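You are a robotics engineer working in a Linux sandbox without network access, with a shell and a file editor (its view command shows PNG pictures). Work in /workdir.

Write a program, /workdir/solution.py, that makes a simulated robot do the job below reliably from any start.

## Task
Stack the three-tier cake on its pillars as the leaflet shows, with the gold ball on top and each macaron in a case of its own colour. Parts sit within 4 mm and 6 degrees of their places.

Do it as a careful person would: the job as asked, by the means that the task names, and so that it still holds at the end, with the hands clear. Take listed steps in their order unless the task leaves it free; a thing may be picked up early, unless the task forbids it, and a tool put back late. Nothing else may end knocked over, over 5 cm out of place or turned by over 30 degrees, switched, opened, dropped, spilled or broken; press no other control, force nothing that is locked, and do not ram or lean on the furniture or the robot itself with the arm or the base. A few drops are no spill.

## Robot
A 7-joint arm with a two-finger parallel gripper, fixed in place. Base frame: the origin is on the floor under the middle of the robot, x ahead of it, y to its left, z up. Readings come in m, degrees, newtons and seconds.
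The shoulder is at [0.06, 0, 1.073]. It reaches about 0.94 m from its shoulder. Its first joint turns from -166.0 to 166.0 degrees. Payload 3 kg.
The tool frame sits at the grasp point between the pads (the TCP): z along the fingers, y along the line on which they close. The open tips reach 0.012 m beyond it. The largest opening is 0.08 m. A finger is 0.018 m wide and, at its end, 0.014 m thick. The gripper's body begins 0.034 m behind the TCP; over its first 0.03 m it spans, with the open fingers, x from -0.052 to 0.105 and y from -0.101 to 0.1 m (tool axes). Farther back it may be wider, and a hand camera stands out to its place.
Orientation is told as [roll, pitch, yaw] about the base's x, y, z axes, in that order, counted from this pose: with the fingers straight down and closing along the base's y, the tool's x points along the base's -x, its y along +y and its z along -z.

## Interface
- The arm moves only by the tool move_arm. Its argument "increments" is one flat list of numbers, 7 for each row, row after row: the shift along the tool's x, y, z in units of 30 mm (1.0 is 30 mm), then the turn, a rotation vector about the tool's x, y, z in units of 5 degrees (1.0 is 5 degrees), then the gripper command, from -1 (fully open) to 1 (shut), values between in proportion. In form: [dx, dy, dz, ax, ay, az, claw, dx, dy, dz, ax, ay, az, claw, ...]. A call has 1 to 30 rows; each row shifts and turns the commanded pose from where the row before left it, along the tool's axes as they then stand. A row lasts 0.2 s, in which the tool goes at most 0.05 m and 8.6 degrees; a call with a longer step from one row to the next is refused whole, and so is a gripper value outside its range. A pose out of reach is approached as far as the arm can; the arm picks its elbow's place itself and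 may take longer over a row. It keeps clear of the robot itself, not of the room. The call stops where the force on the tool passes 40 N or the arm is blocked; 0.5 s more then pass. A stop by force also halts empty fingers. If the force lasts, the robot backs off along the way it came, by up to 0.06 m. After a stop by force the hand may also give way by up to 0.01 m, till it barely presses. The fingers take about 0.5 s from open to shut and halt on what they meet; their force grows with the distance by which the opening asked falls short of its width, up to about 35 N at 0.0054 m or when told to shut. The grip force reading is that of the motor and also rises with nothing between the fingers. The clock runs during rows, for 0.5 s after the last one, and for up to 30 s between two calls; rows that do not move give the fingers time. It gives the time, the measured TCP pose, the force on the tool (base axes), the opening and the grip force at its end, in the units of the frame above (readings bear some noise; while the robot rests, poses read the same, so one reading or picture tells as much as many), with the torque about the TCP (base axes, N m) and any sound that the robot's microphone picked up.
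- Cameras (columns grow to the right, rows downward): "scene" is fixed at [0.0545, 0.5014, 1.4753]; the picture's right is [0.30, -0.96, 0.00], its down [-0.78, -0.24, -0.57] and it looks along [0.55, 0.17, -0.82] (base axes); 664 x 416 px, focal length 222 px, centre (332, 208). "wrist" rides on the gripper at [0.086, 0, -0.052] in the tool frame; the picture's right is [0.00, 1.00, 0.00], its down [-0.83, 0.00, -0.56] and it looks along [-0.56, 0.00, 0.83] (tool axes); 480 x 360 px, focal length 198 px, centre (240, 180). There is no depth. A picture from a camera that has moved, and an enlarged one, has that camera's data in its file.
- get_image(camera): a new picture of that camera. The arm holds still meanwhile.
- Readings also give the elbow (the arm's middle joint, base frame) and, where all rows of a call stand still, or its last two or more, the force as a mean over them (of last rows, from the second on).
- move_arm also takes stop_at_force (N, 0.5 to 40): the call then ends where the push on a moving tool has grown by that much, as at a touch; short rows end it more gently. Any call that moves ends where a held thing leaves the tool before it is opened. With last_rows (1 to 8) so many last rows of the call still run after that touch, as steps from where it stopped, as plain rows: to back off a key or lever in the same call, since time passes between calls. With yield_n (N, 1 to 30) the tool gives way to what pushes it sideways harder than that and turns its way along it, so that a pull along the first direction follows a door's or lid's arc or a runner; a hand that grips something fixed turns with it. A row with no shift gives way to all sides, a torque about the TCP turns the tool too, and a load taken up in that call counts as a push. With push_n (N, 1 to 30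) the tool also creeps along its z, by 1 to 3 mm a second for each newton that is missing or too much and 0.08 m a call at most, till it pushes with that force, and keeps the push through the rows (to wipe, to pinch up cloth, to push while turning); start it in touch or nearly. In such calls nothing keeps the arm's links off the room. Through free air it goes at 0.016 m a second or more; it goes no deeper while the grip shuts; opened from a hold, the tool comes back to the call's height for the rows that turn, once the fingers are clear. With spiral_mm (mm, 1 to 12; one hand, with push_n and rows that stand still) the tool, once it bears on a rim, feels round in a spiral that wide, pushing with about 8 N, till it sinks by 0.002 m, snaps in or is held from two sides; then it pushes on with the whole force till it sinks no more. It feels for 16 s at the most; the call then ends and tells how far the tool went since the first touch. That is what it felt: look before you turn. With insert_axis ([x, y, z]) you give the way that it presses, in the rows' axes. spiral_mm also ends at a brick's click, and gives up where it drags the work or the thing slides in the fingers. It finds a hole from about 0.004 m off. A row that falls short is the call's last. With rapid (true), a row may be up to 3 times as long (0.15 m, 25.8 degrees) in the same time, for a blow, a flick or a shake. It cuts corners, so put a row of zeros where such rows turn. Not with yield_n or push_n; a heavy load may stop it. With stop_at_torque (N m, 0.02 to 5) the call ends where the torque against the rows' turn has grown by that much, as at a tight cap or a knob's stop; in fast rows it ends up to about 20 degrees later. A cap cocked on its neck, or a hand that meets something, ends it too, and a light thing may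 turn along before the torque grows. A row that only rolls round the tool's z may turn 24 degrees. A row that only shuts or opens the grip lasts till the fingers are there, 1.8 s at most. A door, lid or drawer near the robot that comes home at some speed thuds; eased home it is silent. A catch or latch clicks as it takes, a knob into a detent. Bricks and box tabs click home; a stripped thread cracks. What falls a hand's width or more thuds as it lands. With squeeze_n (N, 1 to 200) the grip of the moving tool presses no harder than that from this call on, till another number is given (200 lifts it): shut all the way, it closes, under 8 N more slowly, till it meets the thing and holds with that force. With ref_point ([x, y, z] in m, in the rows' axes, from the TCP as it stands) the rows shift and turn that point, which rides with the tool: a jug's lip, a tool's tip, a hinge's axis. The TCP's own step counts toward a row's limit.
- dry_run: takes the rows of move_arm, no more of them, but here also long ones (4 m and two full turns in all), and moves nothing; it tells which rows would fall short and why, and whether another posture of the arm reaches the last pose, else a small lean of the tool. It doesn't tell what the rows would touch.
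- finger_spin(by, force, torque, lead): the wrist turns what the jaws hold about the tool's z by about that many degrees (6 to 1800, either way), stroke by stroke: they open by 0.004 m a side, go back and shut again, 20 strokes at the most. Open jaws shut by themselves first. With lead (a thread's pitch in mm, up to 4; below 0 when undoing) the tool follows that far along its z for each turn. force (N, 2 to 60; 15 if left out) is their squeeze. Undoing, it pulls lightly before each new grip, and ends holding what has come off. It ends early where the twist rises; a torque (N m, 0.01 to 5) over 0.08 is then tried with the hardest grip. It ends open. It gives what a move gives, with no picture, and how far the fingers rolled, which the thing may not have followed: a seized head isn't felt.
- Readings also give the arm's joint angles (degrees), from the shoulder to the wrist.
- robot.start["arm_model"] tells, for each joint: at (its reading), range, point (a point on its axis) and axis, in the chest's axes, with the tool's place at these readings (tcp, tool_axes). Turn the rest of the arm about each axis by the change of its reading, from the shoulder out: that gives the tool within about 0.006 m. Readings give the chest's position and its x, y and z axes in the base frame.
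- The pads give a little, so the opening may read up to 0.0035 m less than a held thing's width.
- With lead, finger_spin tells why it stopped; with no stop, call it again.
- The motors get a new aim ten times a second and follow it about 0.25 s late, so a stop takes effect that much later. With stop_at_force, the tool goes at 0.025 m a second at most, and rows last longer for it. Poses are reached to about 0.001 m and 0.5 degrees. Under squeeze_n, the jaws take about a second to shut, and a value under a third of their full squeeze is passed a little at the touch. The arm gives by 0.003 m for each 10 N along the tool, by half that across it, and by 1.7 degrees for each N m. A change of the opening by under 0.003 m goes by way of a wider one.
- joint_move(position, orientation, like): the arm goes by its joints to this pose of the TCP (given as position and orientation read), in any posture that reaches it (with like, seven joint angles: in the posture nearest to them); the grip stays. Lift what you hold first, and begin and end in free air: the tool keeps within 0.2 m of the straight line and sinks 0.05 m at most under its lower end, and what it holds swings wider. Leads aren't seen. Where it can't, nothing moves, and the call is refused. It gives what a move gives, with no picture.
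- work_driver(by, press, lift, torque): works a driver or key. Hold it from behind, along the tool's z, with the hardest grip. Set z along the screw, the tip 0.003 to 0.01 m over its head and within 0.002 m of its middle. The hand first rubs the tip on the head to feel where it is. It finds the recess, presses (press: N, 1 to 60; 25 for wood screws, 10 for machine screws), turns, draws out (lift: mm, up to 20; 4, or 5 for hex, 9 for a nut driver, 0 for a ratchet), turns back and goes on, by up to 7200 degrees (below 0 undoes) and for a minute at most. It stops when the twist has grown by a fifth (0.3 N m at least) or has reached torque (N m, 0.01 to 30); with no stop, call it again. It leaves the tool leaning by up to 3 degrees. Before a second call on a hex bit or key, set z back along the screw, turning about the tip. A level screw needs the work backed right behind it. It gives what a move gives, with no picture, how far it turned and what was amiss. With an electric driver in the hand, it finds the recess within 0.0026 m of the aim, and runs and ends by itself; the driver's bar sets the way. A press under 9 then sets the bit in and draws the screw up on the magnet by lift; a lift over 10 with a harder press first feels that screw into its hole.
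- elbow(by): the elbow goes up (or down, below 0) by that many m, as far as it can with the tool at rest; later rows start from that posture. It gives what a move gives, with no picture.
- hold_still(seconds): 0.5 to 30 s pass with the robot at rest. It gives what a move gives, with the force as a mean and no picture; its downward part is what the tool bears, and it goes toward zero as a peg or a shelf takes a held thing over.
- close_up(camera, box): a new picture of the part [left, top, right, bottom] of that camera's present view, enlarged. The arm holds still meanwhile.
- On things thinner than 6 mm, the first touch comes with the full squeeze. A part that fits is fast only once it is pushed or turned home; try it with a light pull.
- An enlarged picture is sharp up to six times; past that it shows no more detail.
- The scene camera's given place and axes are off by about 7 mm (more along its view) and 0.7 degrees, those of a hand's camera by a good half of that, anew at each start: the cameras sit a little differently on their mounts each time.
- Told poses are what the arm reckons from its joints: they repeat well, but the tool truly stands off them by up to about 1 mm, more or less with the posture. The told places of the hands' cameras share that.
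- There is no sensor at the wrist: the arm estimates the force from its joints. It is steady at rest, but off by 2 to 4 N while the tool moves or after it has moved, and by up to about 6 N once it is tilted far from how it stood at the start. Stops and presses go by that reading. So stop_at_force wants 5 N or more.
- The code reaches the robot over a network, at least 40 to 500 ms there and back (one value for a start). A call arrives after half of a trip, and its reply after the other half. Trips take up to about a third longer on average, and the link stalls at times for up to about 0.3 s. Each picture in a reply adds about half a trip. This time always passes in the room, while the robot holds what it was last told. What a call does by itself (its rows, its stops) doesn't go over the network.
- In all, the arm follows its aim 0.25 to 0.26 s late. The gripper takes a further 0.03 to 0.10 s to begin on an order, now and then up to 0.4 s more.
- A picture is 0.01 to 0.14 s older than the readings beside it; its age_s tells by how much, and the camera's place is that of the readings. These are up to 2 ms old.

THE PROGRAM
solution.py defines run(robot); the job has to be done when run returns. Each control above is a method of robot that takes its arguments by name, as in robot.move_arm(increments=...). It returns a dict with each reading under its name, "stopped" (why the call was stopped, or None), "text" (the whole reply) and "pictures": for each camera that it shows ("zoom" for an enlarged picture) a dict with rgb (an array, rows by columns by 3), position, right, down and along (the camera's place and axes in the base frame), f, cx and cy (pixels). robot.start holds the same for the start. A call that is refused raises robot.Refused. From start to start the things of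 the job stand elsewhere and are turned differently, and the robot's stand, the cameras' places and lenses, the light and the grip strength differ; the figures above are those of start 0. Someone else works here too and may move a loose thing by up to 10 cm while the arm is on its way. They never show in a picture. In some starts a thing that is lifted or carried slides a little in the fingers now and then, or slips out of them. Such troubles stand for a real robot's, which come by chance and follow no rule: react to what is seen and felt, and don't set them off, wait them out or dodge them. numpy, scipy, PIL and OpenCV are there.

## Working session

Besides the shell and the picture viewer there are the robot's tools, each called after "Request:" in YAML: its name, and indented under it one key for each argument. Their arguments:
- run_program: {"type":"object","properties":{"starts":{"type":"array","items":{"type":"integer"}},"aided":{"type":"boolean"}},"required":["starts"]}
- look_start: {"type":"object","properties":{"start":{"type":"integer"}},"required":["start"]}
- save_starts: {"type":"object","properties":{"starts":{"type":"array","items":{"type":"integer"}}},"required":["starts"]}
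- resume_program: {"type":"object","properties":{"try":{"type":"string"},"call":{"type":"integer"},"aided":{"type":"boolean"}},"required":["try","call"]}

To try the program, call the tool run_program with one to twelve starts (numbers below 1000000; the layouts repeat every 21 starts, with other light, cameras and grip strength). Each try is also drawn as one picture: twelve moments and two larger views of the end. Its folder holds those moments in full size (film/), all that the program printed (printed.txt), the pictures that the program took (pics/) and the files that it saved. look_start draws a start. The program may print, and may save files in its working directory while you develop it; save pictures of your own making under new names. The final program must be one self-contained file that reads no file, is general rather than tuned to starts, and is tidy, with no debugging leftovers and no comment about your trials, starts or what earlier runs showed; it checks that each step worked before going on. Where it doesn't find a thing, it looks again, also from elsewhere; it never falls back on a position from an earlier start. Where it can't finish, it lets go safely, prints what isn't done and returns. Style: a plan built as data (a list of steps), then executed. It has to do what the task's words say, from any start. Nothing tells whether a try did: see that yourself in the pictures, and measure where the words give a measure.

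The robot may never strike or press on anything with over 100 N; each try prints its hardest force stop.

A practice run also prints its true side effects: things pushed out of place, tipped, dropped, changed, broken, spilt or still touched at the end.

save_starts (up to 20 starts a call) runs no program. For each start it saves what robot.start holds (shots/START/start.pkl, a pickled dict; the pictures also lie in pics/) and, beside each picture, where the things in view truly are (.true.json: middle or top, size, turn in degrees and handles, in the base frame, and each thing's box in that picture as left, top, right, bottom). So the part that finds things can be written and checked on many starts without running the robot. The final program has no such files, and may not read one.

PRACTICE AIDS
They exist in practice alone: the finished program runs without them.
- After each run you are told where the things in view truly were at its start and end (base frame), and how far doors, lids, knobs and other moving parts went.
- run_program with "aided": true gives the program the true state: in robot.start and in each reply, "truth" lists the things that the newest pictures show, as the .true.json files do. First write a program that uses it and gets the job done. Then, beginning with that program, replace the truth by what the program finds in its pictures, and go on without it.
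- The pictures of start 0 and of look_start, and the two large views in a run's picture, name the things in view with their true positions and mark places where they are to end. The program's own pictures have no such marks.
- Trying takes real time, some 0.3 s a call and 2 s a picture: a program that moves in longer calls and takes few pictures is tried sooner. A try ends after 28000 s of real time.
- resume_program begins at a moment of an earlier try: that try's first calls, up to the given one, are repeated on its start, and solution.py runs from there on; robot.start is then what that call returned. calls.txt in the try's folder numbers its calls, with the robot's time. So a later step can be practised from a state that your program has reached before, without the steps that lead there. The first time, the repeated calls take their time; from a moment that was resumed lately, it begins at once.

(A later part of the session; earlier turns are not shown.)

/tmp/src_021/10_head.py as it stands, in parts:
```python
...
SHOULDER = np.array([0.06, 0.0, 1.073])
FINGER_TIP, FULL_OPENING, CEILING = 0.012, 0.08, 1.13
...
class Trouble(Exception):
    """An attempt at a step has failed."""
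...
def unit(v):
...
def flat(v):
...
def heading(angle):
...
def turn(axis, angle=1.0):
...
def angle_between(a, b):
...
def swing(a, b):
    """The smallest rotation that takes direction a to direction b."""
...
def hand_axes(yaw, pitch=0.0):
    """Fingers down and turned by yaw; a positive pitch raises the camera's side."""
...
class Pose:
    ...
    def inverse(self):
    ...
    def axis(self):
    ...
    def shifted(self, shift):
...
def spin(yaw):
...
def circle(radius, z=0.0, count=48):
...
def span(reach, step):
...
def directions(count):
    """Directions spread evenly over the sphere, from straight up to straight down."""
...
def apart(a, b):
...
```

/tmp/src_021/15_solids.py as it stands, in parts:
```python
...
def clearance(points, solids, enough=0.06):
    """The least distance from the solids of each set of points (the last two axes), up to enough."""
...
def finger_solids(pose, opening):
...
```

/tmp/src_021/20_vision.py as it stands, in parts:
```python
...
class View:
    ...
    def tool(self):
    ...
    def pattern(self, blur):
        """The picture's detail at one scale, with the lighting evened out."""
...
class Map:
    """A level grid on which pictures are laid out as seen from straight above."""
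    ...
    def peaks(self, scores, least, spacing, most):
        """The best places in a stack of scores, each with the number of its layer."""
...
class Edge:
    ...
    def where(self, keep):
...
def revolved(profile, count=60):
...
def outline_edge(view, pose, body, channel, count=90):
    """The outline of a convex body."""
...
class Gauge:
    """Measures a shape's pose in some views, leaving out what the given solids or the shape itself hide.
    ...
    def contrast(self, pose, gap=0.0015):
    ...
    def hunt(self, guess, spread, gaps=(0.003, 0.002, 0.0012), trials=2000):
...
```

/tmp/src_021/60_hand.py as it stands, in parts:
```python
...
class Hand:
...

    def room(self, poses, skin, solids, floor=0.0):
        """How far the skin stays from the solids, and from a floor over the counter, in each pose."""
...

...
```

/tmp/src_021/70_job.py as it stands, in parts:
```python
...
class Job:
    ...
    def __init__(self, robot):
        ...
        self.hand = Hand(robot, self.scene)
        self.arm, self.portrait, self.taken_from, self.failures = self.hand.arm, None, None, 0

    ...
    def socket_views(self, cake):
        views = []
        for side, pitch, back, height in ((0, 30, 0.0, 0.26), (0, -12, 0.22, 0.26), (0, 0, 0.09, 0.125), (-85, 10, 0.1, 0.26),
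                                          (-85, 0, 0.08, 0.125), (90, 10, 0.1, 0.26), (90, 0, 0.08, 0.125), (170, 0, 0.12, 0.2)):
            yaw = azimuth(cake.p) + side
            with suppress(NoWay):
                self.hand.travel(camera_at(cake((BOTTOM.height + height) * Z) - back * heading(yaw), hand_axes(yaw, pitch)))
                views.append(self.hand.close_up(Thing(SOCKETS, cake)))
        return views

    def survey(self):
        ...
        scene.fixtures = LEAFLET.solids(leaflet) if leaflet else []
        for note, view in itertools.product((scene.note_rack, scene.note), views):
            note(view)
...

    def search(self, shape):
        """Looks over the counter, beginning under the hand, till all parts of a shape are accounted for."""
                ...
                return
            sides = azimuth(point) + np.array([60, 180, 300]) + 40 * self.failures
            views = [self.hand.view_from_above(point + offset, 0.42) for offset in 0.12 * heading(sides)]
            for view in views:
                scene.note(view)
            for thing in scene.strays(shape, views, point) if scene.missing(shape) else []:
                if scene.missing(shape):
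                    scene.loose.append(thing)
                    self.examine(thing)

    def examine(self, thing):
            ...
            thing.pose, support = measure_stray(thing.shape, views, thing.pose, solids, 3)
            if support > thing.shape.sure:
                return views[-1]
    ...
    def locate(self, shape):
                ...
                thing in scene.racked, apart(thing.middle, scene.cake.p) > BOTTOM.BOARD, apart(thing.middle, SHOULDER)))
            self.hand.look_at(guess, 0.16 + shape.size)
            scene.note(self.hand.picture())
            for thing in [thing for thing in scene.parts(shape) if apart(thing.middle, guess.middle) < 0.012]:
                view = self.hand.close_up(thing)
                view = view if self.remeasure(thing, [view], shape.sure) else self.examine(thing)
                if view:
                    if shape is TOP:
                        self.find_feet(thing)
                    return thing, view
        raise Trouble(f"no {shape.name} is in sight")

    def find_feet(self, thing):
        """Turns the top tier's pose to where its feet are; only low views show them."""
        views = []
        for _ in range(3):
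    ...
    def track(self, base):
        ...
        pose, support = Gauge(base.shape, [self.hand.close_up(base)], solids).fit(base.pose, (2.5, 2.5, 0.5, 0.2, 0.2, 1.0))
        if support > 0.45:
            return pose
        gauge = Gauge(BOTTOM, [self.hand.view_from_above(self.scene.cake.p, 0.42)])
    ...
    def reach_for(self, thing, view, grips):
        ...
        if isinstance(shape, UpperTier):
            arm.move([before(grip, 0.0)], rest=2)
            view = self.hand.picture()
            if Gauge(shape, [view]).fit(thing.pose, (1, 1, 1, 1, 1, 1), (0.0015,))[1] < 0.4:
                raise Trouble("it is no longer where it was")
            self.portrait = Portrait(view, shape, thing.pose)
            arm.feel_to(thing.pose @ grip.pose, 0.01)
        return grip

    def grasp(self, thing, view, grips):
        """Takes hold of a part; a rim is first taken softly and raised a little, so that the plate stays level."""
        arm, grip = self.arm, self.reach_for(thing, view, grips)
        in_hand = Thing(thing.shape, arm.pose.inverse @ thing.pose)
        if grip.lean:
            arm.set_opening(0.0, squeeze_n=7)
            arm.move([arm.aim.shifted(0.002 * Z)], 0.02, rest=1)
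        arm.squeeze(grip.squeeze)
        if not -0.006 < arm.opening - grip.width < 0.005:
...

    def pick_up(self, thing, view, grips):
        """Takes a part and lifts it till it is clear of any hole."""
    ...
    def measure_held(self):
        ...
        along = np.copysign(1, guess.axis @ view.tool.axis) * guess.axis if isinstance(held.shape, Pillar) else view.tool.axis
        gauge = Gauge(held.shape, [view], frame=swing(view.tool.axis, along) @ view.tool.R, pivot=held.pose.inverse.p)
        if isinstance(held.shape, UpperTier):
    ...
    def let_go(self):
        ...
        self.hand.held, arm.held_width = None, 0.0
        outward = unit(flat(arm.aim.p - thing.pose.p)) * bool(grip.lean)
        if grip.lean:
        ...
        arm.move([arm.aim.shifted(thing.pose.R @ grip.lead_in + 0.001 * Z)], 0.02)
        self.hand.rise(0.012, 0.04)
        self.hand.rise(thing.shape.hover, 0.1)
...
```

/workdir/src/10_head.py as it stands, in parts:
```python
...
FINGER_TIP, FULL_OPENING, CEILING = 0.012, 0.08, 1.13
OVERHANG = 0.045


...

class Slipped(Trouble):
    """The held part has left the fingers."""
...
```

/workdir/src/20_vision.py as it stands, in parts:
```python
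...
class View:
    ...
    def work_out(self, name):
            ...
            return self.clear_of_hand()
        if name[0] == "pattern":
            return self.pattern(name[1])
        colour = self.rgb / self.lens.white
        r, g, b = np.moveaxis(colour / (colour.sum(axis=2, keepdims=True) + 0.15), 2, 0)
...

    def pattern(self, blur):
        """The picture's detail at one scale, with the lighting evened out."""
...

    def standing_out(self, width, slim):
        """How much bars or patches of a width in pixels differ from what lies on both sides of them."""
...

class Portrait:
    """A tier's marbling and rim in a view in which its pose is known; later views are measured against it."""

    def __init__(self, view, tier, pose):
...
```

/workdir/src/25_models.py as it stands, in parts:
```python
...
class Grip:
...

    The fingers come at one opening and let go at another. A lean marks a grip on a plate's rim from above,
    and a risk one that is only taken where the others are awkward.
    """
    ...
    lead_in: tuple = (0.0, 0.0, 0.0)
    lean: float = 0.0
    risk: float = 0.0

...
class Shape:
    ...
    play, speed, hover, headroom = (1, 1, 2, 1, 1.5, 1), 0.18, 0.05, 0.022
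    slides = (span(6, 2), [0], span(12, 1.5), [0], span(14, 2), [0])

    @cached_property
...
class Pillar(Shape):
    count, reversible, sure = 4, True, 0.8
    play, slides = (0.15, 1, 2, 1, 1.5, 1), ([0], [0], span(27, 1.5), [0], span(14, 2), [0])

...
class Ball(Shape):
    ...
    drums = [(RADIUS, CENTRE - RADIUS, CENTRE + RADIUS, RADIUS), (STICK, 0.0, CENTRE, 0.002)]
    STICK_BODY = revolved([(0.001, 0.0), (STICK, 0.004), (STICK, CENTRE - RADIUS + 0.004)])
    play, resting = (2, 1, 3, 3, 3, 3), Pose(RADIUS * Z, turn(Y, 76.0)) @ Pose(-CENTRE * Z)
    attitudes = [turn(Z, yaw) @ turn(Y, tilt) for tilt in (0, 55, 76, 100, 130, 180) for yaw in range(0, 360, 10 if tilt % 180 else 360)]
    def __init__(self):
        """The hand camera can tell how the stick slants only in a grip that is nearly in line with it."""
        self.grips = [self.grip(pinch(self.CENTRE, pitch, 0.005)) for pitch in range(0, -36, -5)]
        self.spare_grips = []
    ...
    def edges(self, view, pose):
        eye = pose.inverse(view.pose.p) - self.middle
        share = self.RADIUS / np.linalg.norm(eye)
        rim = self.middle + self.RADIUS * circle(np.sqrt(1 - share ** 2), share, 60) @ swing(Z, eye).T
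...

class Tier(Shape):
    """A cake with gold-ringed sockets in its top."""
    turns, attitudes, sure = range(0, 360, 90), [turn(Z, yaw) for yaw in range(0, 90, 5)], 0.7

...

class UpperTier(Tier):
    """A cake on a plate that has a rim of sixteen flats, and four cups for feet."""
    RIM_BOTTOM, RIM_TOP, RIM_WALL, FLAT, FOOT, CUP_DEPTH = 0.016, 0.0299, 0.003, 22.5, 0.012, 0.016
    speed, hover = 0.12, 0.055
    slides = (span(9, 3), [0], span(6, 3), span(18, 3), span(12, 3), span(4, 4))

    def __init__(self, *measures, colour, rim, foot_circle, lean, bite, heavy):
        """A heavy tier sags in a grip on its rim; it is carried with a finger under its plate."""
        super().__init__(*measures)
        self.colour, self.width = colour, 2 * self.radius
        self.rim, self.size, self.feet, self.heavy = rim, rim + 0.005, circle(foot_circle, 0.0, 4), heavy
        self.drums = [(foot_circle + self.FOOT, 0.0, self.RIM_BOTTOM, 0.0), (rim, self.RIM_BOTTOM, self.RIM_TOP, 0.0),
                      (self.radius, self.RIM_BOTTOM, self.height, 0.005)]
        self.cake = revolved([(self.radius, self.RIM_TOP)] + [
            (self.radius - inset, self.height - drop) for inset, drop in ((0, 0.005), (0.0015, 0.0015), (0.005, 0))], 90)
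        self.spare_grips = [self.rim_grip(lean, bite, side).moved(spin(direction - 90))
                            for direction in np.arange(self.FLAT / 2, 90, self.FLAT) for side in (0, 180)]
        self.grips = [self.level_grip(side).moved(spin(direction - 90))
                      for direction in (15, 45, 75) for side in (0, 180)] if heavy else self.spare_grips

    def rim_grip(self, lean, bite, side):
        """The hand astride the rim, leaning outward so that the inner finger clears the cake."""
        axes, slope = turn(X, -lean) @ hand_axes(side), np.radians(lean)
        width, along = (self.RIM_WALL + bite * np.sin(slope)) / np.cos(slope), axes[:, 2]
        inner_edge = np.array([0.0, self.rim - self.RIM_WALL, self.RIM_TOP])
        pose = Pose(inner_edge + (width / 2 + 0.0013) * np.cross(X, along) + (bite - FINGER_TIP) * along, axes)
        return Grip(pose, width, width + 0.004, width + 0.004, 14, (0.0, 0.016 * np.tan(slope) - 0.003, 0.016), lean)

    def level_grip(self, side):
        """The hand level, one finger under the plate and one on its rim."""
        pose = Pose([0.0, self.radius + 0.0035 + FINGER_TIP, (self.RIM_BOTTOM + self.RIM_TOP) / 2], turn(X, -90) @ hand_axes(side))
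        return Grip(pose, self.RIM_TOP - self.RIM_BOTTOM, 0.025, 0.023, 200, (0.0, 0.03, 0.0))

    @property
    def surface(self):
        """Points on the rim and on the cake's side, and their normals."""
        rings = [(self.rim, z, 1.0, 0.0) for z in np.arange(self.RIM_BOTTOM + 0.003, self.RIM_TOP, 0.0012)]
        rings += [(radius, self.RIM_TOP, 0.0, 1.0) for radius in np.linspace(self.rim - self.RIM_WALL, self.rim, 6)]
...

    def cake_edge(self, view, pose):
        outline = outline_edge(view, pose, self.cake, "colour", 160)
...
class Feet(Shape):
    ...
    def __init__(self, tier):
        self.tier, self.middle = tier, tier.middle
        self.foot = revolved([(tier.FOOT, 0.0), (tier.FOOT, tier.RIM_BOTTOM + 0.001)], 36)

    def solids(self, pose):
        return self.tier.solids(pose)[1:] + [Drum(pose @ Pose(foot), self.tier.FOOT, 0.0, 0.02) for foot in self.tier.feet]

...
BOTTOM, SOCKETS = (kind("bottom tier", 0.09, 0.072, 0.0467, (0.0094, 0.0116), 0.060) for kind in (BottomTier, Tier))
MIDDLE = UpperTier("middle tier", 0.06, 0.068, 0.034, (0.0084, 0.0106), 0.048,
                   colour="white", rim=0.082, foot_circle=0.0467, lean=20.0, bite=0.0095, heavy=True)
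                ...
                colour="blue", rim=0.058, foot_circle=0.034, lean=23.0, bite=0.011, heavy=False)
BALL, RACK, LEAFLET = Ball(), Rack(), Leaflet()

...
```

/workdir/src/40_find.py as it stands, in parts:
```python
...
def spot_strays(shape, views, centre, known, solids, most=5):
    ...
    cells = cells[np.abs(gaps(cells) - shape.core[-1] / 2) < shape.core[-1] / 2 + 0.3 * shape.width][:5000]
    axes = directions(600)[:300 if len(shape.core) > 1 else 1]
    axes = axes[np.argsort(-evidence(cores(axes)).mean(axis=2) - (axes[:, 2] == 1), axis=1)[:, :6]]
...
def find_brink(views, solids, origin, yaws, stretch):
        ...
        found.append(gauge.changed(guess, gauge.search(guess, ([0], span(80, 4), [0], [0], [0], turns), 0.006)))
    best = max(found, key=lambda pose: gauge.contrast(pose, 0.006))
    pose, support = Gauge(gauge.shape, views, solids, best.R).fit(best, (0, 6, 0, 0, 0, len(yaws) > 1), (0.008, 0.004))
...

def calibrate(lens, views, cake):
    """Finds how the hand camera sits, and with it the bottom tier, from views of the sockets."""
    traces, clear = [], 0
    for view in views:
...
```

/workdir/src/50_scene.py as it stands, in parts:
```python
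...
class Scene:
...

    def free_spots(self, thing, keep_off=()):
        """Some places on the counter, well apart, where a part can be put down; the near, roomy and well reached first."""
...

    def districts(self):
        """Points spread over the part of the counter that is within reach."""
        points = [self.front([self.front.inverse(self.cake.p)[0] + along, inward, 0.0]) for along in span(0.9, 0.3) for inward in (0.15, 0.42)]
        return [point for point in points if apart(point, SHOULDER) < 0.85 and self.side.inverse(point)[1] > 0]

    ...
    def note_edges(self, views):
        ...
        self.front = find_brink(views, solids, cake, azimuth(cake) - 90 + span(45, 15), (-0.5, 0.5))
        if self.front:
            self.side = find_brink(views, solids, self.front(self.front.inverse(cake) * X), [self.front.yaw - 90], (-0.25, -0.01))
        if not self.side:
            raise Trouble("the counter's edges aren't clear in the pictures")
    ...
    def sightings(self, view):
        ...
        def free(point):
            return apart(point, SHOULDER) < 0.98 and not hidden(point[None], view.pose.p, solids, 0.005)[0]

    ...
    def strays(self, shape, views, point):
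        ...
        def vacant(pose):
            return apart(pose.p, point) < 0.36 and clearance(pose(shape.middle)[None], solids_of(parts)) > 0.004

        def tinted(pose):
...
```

View /tmp/m.png

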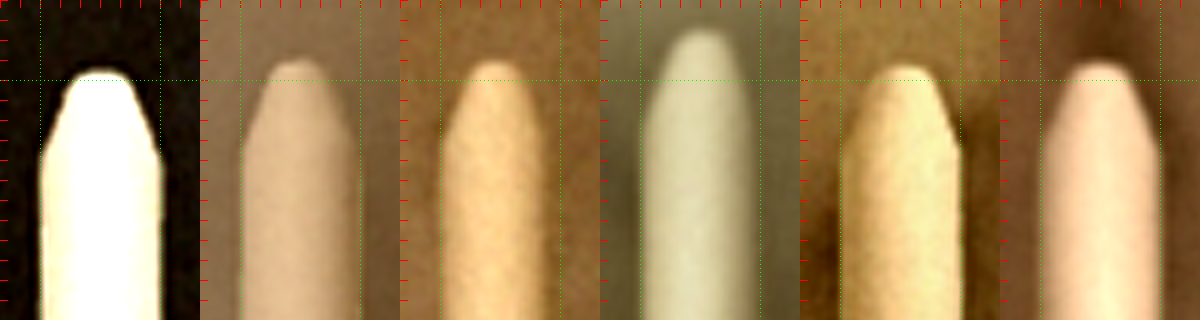

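```bash
cd /workdir; for s in 0 27; do grep -B4 -A6 "arm was stopped" runs/021_start$s/log.txt | cut -c1-175 | head -12; echo; done; grep -n "TROUBLE\|40 N\|passed" runs/021_start23/log.txt | cut -c1-170; grep -B5 -A3 "no way to grip" runs/021_start23/log.txt | cut -c1-150 | head -12
```

```text
[403 p104] measure_held [0.74, 0.75] open 5.9 g12.9 in hand [-1.1 55.7 17.6] axis [-1.5 13.5] err [ 1.2  0.3 -2.5] tilt 9.8/9 dyaw 2.4 (1.6)
[408 p105] measure_held [0.75, 0.69] open 5.9 g13.1 in hand [-1.9 55.  16.8] axis [-0.9 13.3] err [-0.1 -0.3 -1.5] tilt 0.5/2 dyaw 1.2 (1.0)
[411 p105] lower True off [ 0.2 -0.3 -1.2] hand [757.6 135.2 773. ] r 0.71 q [  13.  -18.   48. -164.] lean 13 (0.0)
[414 p105]    stopped: stopped in row 7: the held thing left the tool; the commanded pose is now the measured one [1.6, 1.2, -1.6]
[414 p105] let_go TROUBLE Trouble the arm was stopped: stopped in row 7: the held thing left the tool; the commanded pose is now the measured one
[414 p105] put_down TROUBLE Trouble the arm was stopped: stopped in row 7: the held thing left the tool; the commanded pose is now the measured one
[414 p105] TROUBLE Trouble the arm was stopped: stopped in row 7: the held thing left the tool; the commanded pose is now the measured one
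[417 p105] == middle tier onto the long pillars 1
[421 p107] remeasure middle tier True [0.92, 0.92] err [-0.3  0.1  0.2] tilt 0.1/0 dyaw -0.1 (0.2)
[421 p107] choose_grips 0  (0.0)
[421 p107] plan_slide from [-344.8  269.7   -0.4] yaw 51 to [-284.8   45.     0. ] yaw 43 grip -95 (1.7)
[426 p108] remeasure middle tier False [0.52, 0.05] err [13.7 93.1  0.2] tilt 0.1/0 dyaw -0.1 (0.4)

[450 p117] measure_held [0.81, 0.53] open 5.8 g13.1 in hand [-2.8 57.9 19.3] axis [ 0.3 12.7] err [-1.7 -3.7 -3.1] tilt 10.4/9 dyaw 1.0 (1.2)
[453 p118] measure_held [0.53, 0.57] open 5.8 g12.4 in hand [-1.2 57.4 20.5] axis [-1.3 12.1] err [ 3.6 -0.9 -4.6] tilt 1.8/1 dyaw 0.8 (0.9)
[456 p118] lower True off [-0.1 -0.5 -2.5] hand [ 90.5 730.9 776.2] r 0.73 q [  90.  -16.   49. -173.] lean 12 (0.0)
[459 p118]    stopped: stopped in row 5: the held thing left the tool; the commanded pose is now the measured one [-1.7, 1.1, -3.2]
[459 p118] let_go TROUBLE Trouble the arm was stopped: stopped in row 5: the held thing left the tool; the commanded pose is now the measured one
[459 p118] put_down TROUBLE Trouble the arm was stopped: stopped in row 5: the held thing left the tool; the commanded pose is now the measured one
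[459 p118] TROUBLE Trouble the arm was stopped: stopped in row 5: the held thing left the tool; the commanded pose is now the measured one
[462 p118] == middle tier onto the long pillars 1
[466 p120] remeasure middle tier True [0.93, 0.93] err [-0.   0.5 -0. ] tilt 0.3/0 dyaw 0.4 (0.2)
[466 p120] choose_grips 0  (0.0)
[466 p120] plan_slide from [-266.9  265.4   -0.6] yaw 2 to [-251.9   45.     0. ] yaw 10 grip -121 (1.2)
[471 p121] remeasure middle tier True [0.9, 0.87] err [-0.1  0.6  0.2] tilt 0.3/0 dyaw 0.4 (0.4)

1:[46 p14] survey TROUBLE Trouble the counter's edges aren't clear in the pictures
2:[93 p29] survey TROUBLE Trouble the counter's edges aren't clear in the pictures
123:[517 p136]    stopped: stopped in row 1: the force on the tool passed its limit at 40 N (the readings are from after the stop); the c [-0.3, 3.3, 1.7]
284:[953 p230] TROUBLE Trouble there is no way to grip it
[942 p229] measure_held [0.95, 0.97] open 28.9 g17.3 in hand [-2.2 -0.   5.8] axis [-69.  -20.5] err [ 2.9  2.8 -0.9] tilt 74.9/76 (0.1)
[945 p230] measure_held [0.92, 0.92] open 28.9 g16.9 in hand [-2.3 -0.1  6.1] axis [-68.1 -21.2] err [ 2.7  3.2 -1.8] tilt 74.9/77 (0.1)
[948 p230] lower True off [-0.1  0.4 -1.7] hand [-46.6 677.1 760.2] r 0.69 q [ 99. -14.  28.  60.] lean 10 (0.0)
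[953 p230] let_go [-0.065, 0.668, 0.751] t76 (0.0)
[953 p230] put_down gold ball [-311.9  107.3   14.4] (0.3)
[953 p230] TROUBLE Trouble there is no way to grip it
[956 p230] == gold ball into the top tier 1
[961 p232] remeasure gold ball True [1.0, 1.0] err [ 0.8  0.4 -1.9] tilt 78.7/76 (0.1)
[961 p232] choose_grips 2 [-45.3 681.5 756.6] r 0.69 q [89. 34. 86. 43.] lean 44 (0.1)
```

```bash
cd /workdir; sed -n 116,128p runs/021_start23/log.txt | cut -c1-165; sed -n 512,519p runs/021_start23/calls.txt; cat > /tmp/a.py <<'E'
exec(open('/workdir/dev/off.py').read())
R=Rec('runs/021_start23')
it=[i for i in R.items if i['name']=='survey'][0]
sn=it['before']; ok=[i for i in R.items if i['name']=='survey'][-1]['after']
V=[R.view(n,ok,.08) for n in range(10,15)]
sc=R.scene(ok); cake=sc.cake.p; solids=sc.solids()
import builtins
_f=Gauge.fit
def f(s,*a,**k):
    r=_f(s,*a,**k); print('fit',r[0].p*1e3,round(r[0].yaw,1),round(r[1],2)); return r
Gauge.fit=f
for lo in (10,25,40):
    V=[R.view(n,ok,.08) for n in range(lo,lo+5)]
    try: sc.note_edges(V)
    except Trouble as e: print(e)
sc=R.scene(ok); V=[R.view(n,ok,.08) for n in range(10,15)]
sheet([overlay(v,Brink(-.5,.5),sc.front,im=overlay(v,Brink(-.25,-.01),sc.side,col=(0,0,255))) for v in V[:3]],3)
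print(ok['pic'])
E
python3 /tmp/a.py
```

```text
[490 p132] choose_grips 6 [-76.3 607.4 767.6] r 0.62 q [ 107.  -27.   51. -135.] lean 23 (0.0)
[494 p133] remeasure top tier True [0.92, 0.86] err [ 1.5  1.  -0.3] tilt 0.4/0 dyaw -0.1 (0.2)
[499 p134] reach_for 0.79 (0.4)
[503 p134] grasp [-76.1 606.5 769.5] r 0.62 q [ 107.  -27.   50. -135.] lean 23 real q [94.5, 45.1, 14.2, 98.5, -38.9, 54.5, -128.9] open 5.9 (0.4)
[506 p135] measure_held [0.79, 0.75] open 5.9 g14.0 in hand [-0.  56.5 16.5] axis [-0.6 14. ] err [ 1.8  0.5 -0.9] tilt 9.2/9 dyaw -0.3 (1.0)
[510 p136] measure_held [0.75, 0.77] open 5.9 g14.2 in hand [-0.5 55.  15.6] axis [-0.4 13.9] err [ 0.2 -0.6 -0.1] tilt 0.1/0 dyaw -0.3 (0.7)
[513 p136] lower True off [-0.  -0.3 -0.6] hand [683.3 125.6 771.5] r 0.64 q [  14.  -19.   43. -144.] lean 14 (0.0)
[517 p136]    stopped: stopped in row 1: the force on the tool passed its limit at 40 N (the readings are from after the stop); the c [-0.3, 3.3, 1.7]
[521 p136] put_down top tier [628.7 189.4  29.4] (1.0)
[525 p138] remeasure middle tier True [0.91, 0.91] err [1.9 0.2 0. ] tilt 0.1/0 dyaw 0.0 (0.2)
[525 p138] choose_grips 0  (0.0)
[525 p138] plan_slide from [-263.2  255.2   -0.1] yaw 85 to [-143.2   45.     0. ] yaw 63 grip -84 (1.0)
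[530 p139] remeasure middle tier True [0.89, 0.85] err [2.  0.2 0.1] tilt 0.1/0 dyaw 0.1 (0.3)
512 677.0 s move_arm
513 679.2 s move_arm
514 680.5 s move_arm
515 681.8 s move_arm
516 684.7 s move_arm
517 685.6 s move_arm
518 687.5 s move_arm
519 688.9 s move_arm
fit [334. 333. 740.] 29.3 0.36Traceback (most recent call last):
  File "/tmp/a.py", line 14, in <module>
    try: sc.note_edges(V)
         ~~~~~~~~~~~~~^^^
  File "/workdir/src/50_scene.py", line 71, in note_edges
    self.covered = [Drum(Pose(p), 0.02, -0.02, 0.02) for p in dark if min(e.inverse(p)[1] for e in (self.front, self.side)) > 0.02]
                                                                      ~~~^^^^^^^^^^^^^^^^^^^^^^^^^^^^^^^^^^^^^^^^^^^^^^^^^^
  File "/workdir/src/50_scene.py", line 71, in <genexpr>
    self.covered = [Drum(Pose(p), 0.02, -0.02, 0.02) for p in dark if min(e.inverse(p)[1] for e in (self.front, self.side)) > 0.02]
                                                                          ^^^^^^^^^
AttributeError: 'NoneType' object has no attribute 'inverse'
```

View /tmp/m.png

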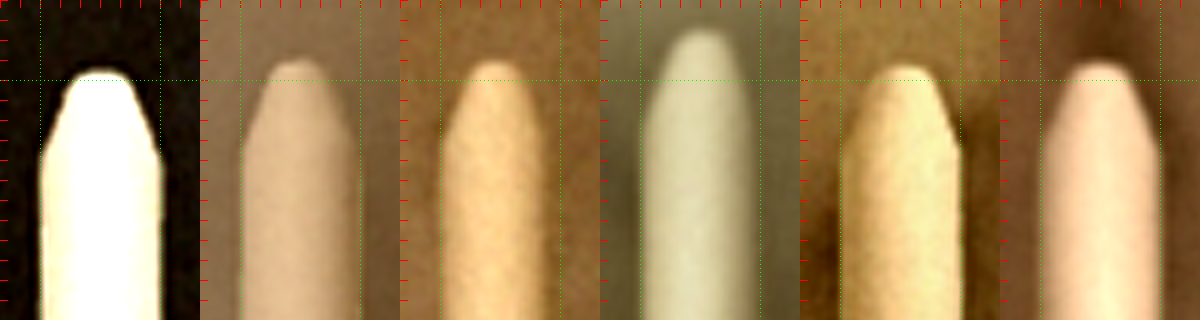

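```bash
cd /workdir; cat > /tmp/a.py <<'E'
exec(open('/workdir/dev/off.py').read())
R=Rec('runs/021_start23')
ok=[i for i in R.items if i['name']=='survey'][-1]['after']
sc=R.scene(ok); V=[R.view(n,ok,.08) for n in range(10,15)]
print(sc.front.p*1e3,sc.front.yaw,azimuth(sc.cake.p),sc.front.inverse(sc.cake.p)*1e3)
ims=[overlay(v,Brink(-.5,.5),sc.front,im=overlay(v,Brink(-.25,-.01),sc.side,col=(0,0,255))) for v in V]
im=np.zeros((360,480,3),np.uint8)+255
P=lambda p:(int(440+p[0]*800),int(345-p[1]*800))
cv2.line(im,P((-.5,0)),P((.1,0)),0); cv2.line(im,P((-.5,0)),P((-.5,.5)),0); cv2.circle(im,P((0,.2)),118,(0,180,220))
for s in range(10):
    T={t['name']:np.array(t['centre']) for t in truth0(s)}
    b=[v for k,v in T.items() if 'bottom' in k or 'base' in k or 'board' in k]
    try:
        d=glob.glob(f'runs/012_start{s}')[0]; r=Rec(d); c=Pose(*r.items[-1]['before']['built'][0][1]).p
    except Exception as e: print(s,e); continue
    q=[turn(Z,45)@(T[k]-c)+[0,.2,0] for k in ('middle tier','top tier')]
    print(s,c[:2]*1e3,q[0][:2]*1e3,q[1][:2]*1e3)
    cv2.circle(im,P(q[0]),4,(0,0,0),-1); cv2.circle(im,P(q[1]),4,(255,0,0),-1); cv2.line(im,P(q[0]),P(q[1]),(150,150,150))
sheet(ims+[im],3)
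E
python3 /tmp/a.py
```

```text
[ 99. 383. 740.] -45.29420862985768 68.98881309496801 [ 20. 201.   0.]
0 [325. 439.] [-350.  271.] [-297.   77.]
1 [360. 475.] [-260.  277.] [-376.  111.]
2 [254. 509.] [-283.  256.] [-255.   70.]
3 [502. 333.] [-271.  257.] [-297.   73.]
4 [433. 404.] [-334.  275.] [-364.   94.]
5 [326. 439.] [-331.  266.] [-332.   79.]
6 [432. 402.] [-260.  267.] [-355.   94.]
7 [431. 403.] [-305.  282.] [-282.   98.]
8 [326. 438.] [-343.  283.] [-298.  109.]
9 [325. 510.] [-296.  280.] [-249.   65.]
```

View /tmp/m.png

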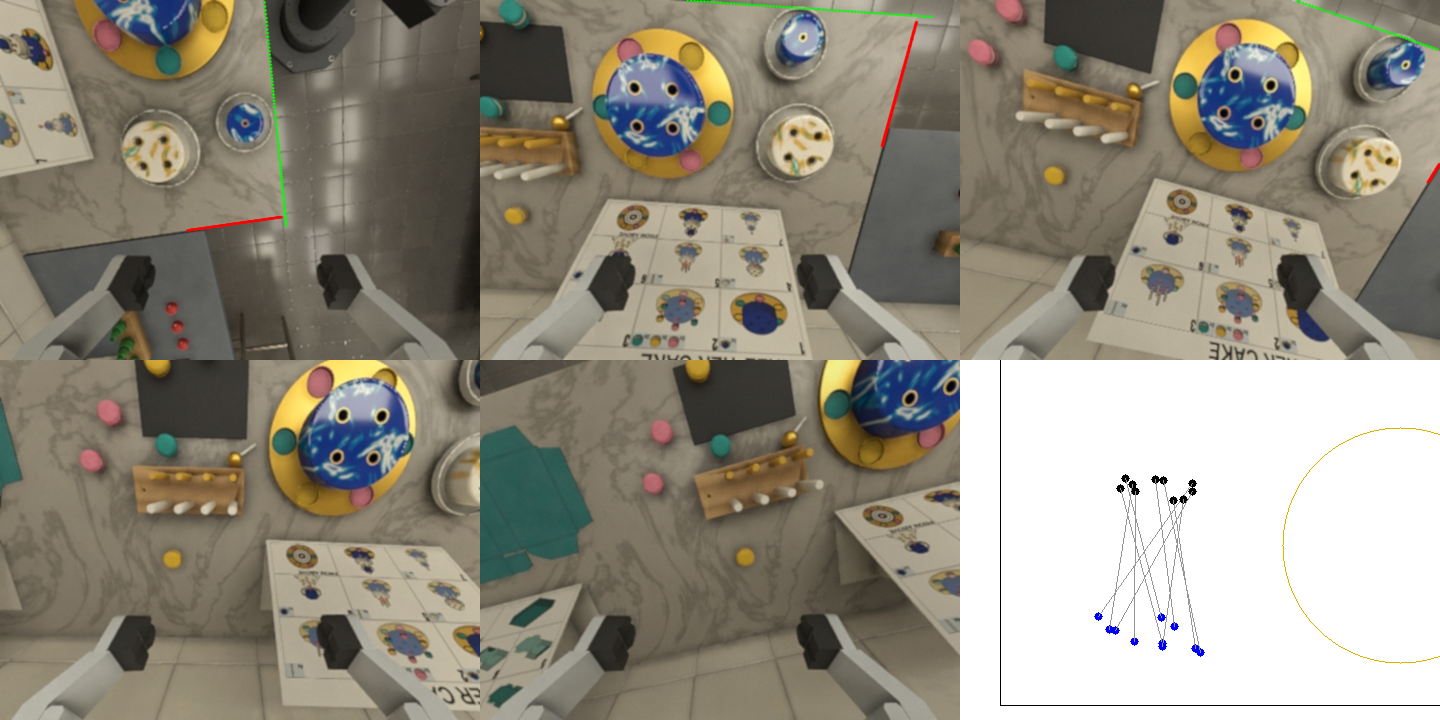

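```bash
cd /workdir; cat > /tmp/e.py <<'E'
exec(open('/workdir/dev/ed.py').read())
# ---- head / vision
sub('10','OVERHANG = 0.045\n','')
sub('10','''class Slipped(Trouble):''','''class Lost(Trouble):
    """A part isn't in sight anywhere on the counter."""


class Slipped(Trouble):''')
sub('20','''        if name[0] == "pattern":
            return self.pattern(name[1])
''','')
between('20','    def pattern(self, blur):','    def standing_out','')
between('20','\n\nclass Portrait:',None,'')
# ---- models
sub('25','''    The fingers come at one opening and let go at another. A lean marks a grip on a plate's rim from above,
    and a risk one that is only taken where the others are awkward.''','''    The fingers come at one opening and let go at another. A risk marks a grip that is only taken where the others are awkward.''')
sub('25','    lean: float = 0.0\n','')
sub('25','''    slides = (span(6, 2), [0], span(12, 1.5), [0], span(14, 2), [0])
''','''    slides = (3, 0, 6, 0, 7, 0)
''')
sub('25','([0], [0], span(27, 1.5), [0], span(14, 2), [0])','(0, 0, 14, 0, 7, 0)')
sub('25','''    STICK_BODY = revolved([(0.001, 0.0), (STICK, 0.004), (STICK, CENTRE - RADIUS + 0.004)])
    play, resting = (2, 1, 3, 3, 3, 3), Pose''','''    STICK_BODY = revolved([(0.0015, 0.0), (STICK - 0.0001, 0.004), (STICK - 0.0001, CENTRE - RADIUS + 0.004)])
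    play, slides = (2, 1, 3, 3, 3, 3), (3, 0, 6, 0, 18, 0)
    resting = Pose''')
sub('25','''self.grips = [self.grip(pinch(self.CENTRE, pitch, 0.005)) for pitch in range(0, -36, -5)]''',
 '''self.grips = [self.grip(pinch(self.CENTRE, pitch, 0.005), 2.0 * (pitch < -35)) for pitch in range(0, -41, -5)]''')
between('25','''        eye = pose.inverse(view.pose.p) - self.middle
        share''','\n\nclass Tier','''        eye, radius = pose.inverse(view.pose.p) - self.middle, self.RADIUS - 0.0003
        share = radius / np.linalg.norm(eye)
        rim = self.middle + radius * circle(np.sqrt(1 - share ** 2), share, 60) @ swing(Z, eye).T
        stick = outline_edge(view, pose, self.STICK_BODY, "light", 450)
        return [outline_edge(view, pose, rim, "colour", 60), stick.where((stick.points[:, 2] < 0.001) | (np.arange(450) % 9 == 0))]
''')
between('25','class UpperTier(Tier):','    def cake_edge','''class UpperTier(Tier):
    """A cake on a plate that has a rim of sixteen flats, and four cups for feet.

    Only the plate is touched: it is slid by its rim, and carried with a finger under it that reaches in to a tuck
    from its axis. For that it has to stand at the counter's edge.
    """
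    RIM_BOTTOM, RIM_TOP, RIM_WALL, FLAT, CUP_DEPTH = 0.016, 0.0299, 0.003, 22.5, 0.016
    speed, hover = 0.12, 0.055
    play, slides = (2, 1, 2, 3, 3, 1.5), (3, 1, 3, 5, 5, 1.5)

    def __init__(self, *measures, colour, rim, foot, foot_circle, lean, bite, squeeze, tuck):
        super().__init__(*measures)
        self.colour, self.width = colour, 2 * self.radius
        self.rim, self.size, self.foot, self.feet, self.tuck = rim, rim + 0.005, foot, circle(foot_circle, 0.0, 4), tuck
        self.drums = [(foot_circle + foot, 0.0, self.RIM_BOTTOM, 0.0), (rim, self.RIM_BOTTOM, self.RIM_TOP, 0.0),
                      (self.radius, self.RIM_BOTTOM, self.height, 0.005)]
        self.cake = revolved([(self.radius, self.RIM_TOP)] + [
            (self.radius - inset, self.height - drop) for inset, drop in ((0, 0.005), (0.0015, 0.0015), (0.005, 0))], 90)
        self.spare_grips = [self.rim_grip(lean, bite, squeeze, side).moved(spin(direction - 90))
                            for direction in np.arange(self.FLAT / 2, 90, self.FLAT) for side in (0, 180)]
        grips = [self.level_grip(side).moved(spin(direction - 90)) for direction in range(0, 90, 15) for side in (0, 180)]
        self.grips = [grip for grip in grips if clearance(self.feet + 0.01 * Z, finger_solids(grip.pose, grip.width)) > foot + 0.003]

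    def rim_grip(self, lean, bite, squeeze, side):
        """The hand astride the rim, leaning outward so that the inner finger clears the cake."""
        axes, slope = turn(X, -lean) @ hand_axes(side), np.radians(lean)
        width, along = (self.RIM_WALL + bite * np.sin(slope)) / np.cos(slope), axes[:, 2]
        inner_edge = np.array([0.0, self.rim - self.RIM_WALL, self.RIM_TOP])
        pose = Pose(inner_edge + (width / 2 + 0.0008) * np.cross(X, along) + (bite - FINGER_TIP) * along, axes)
        return Grip(pose, width, width + 0.004, width + 0.004, squeeze, (0.0, 0.016 * np.tan(slope) - 0.003, 0.016))

    def level_grip(self, side):
        """The hand level, one finger under the plate and one on its rim."""
        pose = Pose([0.0, self.tuck + FINGER_TIP, (self.RIM_BOTTOM + self.RIM_TOP) / 2], turn(X, -90) @ hand_axes(side))
        return Grip(pose, self.RIM_TOP - self.RIM_BOTTOM, 0.023, 0.022, 200, (0.0, 0.03, 0.0))

''')
sub('25','revolved([(tier.FOOT, 0.0), (tier.FOOT, tier.RIM_BOTTOM + 0.001)], 36)','revolved([(tier.foot, 0.0), (tier.foot, tier.RIM_BOTTOM + 0.001)], 36)')
sub('25','self.tier.FOOT, 0.0, 0.02)','self.tier.foot, 0.0, 0.02)')
between('25','MIDDLE = UpperTier','BALL, RACK','''MIDDLE = UpperTier("middle tier", 0.06, 0.068, 0.034, (0.0084, 0.0106), 0.048, colour="white", rim=0.082,
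                   foot=0.0125, foot_circle=0.0467, lean=20.0, bite=0.0095, squeeze=14, tuck=0.0635)
TOP = UpperTier("top tier", 0.037, 0.060, 0.0, (0.0044, 0.0066), 0.040, colour="blue", rim=0.058,
                foot=0.0115, foot_circle=0.034, lean=27.0, bite=0.008, squeeze=7, tuck=0.044)
''')
# ---- finders
sub('40','''    axes = directions(600)''','''    if not len(cells):
        return []
    axes = directions(600)''')
between('40','    best = max(found, key=lambda pose: gauge.contrast(pose, 0.006))','\n\ndef calibrate','''    fits = [Gauge(gauge.shape, views, solids, pose.R).fit(pose, (0, 6, 0, 0, 0, len(yaws) > 1), (0.008, 0.004))
            for pose in sorted(found, key=lambda pose: gauge.contrast(pose, 0.006))[-6:]]
    return max((pose for pose, support in fits if support > 0.45), key=lambda pose: gauge.contrast(pose, 0.006), default=None)
''')
# ---- scene
between('50','    def free_spots','    def districts','''    def inland(self, points):
        """How far points lie within the counter's edges."""
        return np.minimum(self.front.inverse(points)[..., 1], self.side.inverse(points)[..., 1])

    def free_spots(self, thing, keep_off=(), most=5, spacing=0.07):
        """Some places on the counter, well apart, where a part can be left; the near, roomy and well reached first."""
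        chart = Map(self.cake.p, 0.6, 0.01)
        spots, inside = chart.points, self.inland(chart.points)
        room = clearance(spots[:, :, None] + 0.01 * Z, self.solids(thing) + self.covered + list(keep_off), 0.2) - thing.shape.size
        way, reach = (np.linalg.norm(flat(spots - point), axis=2) for point in (thing.middle, SHOULDER))
        scores = 2 - 0.4 * way - np.abs(reach - 0.55) + 4 * np.minimum(room, 0.07) + 2 * np.minimum(inside, 0.11)
        return [spot for spot, _ in chart.peaks([scores * (room > 0.012) * (inside > 0.06) * (inside < 0.4)], 0.0, spacing, most)]

''')
sub('50','if apart(point, SHOULDER) < 0.85 and self.side.inverse(point)[1] > 0]','if apart(point, SHOULDER) < 0.85 and self.inland(point) > 0]')
sub('50','''        if self.front:
            self.side = find_brink(views, solids, self.front(self.front.inverse(cake) * X), [self.front.yaw - 90], (-0.25, -0.01))
''','''        self.side = self.front and find_brink(views, solids, self.front(self.front.inverse(cake) * X), [self.front.yaw - 90], (-0.25, -0.01))
''')
sub('50','for p in dark if min(e.inverse(p)[1] for e in (self.front, self.side)) > 0.02]','for p in dark if self.inland(p) > 0.02]')
sub('50','return apart(point, SHOULDER) < 0.98 and not hidden','return apart(point, SHOULDER) < 0.98 and self.inland(point) > 0 and not hidden')
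sub('50','''            return apart(pose.p, point) < 0.36 and clearance(pose(shape.middle)[None], solids_of(parts)) > 0.004
''','''            middle = pose(shape.middle)
            return apart(middle, point) < 0.36 and self.inland(middle) > -0.005 and clearance(middle[None], solids_of(parts)) > 0.004
''')
# ---- job
sub('70','self.arm, self.portrait, self.taken_from, self.failures = self.hand.arm, None, None, 0','self.arm, self.taken_from, self.failures = self.hand.arm, None, 0')
between('70','        for note, view in itertools.product','    def search','''        for view in views:
            scene.note_rack(view)
        scene.note_edges(views)
        for view in views:
            scene.note(view)

''')
between('70','''            sides = azimuth(point)''','''                if scene.missing(shape):''','''            views = []
            for offset in 0.12 * heading(azimuth(point) + np.array([60, 180, 300]) + 40 * self.failures):
                with suppress(NoWay):
                    views.append(self.hand.view_from_above(point + offset, 0.42))
                    scene.note(views[-1])
            for thing in scene.strays(shape, views, point) if scene.missing(shape) and len(views) > 1 else []:
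''')
sub('70','if support > thing.shape.sure:','if support > thing.shape.sure and thing.pose(thing.shape.skin)[:, 2].min() > self.scene.counter - 0.005:')
between('70','''            self.hand.look_at(guess, 0.16 + shape.size)''','    def find_feet','''            try:
                self.hand.look_at(guess, 0.16 + shape.size)
            except NoWay:
                scene.forget(guess)
                continue
            scene.note(self.hand.picture())
            for thing in [thing for thing in scene.parts(shape) if apart(thing.middle, guess.middle) < 0.012]:
                view = self.hand.close_up(thing)
                view = view if self.remeasure(thing, [view], shape.sure) else self.examine(thing)
                if view:
                    return thing, view
        raise Lost(f"no {shape.name} is in sight")

''')
between('70','''            arm.move([before(grip, 0.0)], rest=2)''','    def pick_up','''            arm.move([before(grip, 0.0)], rest=2)
            if Gauge(self.hand.seen_as(shape), [self.hand.picture()]).fit(thing.pose, (1, 1, 1, 1, 1, 1), (0.0015,))[1] < 0.4:
                raise Trouble("it is no longer where it was")
            arm.feel_to(thing.pose @ grip.pose, 0.01)
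        return grip

    def grasp(self, thing, view, grips):
        arm, grip = self.arm, self.reach_for(thing, view, grips)
        in_hand = Thing(thing.shape, arm.pose.inverse @ thing.pose)
        arm.squeeze(grip.squeeze)
        if not -0.006 < arm.opening - grip.width < 0.005:
            raise Trouble("the fingers didn't close on it")
        self.scene.forget(thing)
        self.hand.held, self.hand.grip, arm.held_width, self.taken_from = in_hand, grip, arm.opening, thing.pose

''')
between('70','''        gauge = Gauge(held.shape, [view], frame=swing''','''        if support > 0.45:
            held.pose''','''        gauge = Gauge(self.hand.seen_as(held.shape), [view], frame=swing(view.tool.axis, along) @ view.tool.R, pivot=held.pose.inverse.p)
        pose, support = gauge.fit(guess, held.shape.play)
        slid, slid_support = gauge.fit(gauge.hunt(guess, held.shape.slides), held.shape.play)
        if slid_support > support + 0.03:
            pose, support = slid, slid_support
''')
between('70','''        outward = unit(flat(arm.aim.p''','''        self.hand.rise(0.012, 0.04)''','''        arm.set_opening(grip.release, 0.1 * flat(thing.pose.R @ grip.lead_in) * (grip in thing.shape.spare_grips))
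        arm.move([arm.aim.shifted(thing.pose.R @ grip.lead_in + 0.001 * Z)], 0.02)
''')
sub('60','''    def room(self, poses''','''    def seen_as(self, shape):
        """What the hand camera sees of a part between the fingers."""
        return Profile(shape) if isinstance(shape, UpperTier) and angle_between(self.arm.pose.axis, -Z) > 60 else shape

    def room(self, poses''')
E
python3 /tmp/e.py; grep -n "lean\b" src/70_job.py src/60_hand.py | grep -v "pose.lean"
```

```text
src/70_job.py:379:    def sits(self, step, thing, distance, lean):
src/70_job.py:380:        """Whether a part is so near its seat; a seated ball's stick is hidden, and so is its lean."""
```

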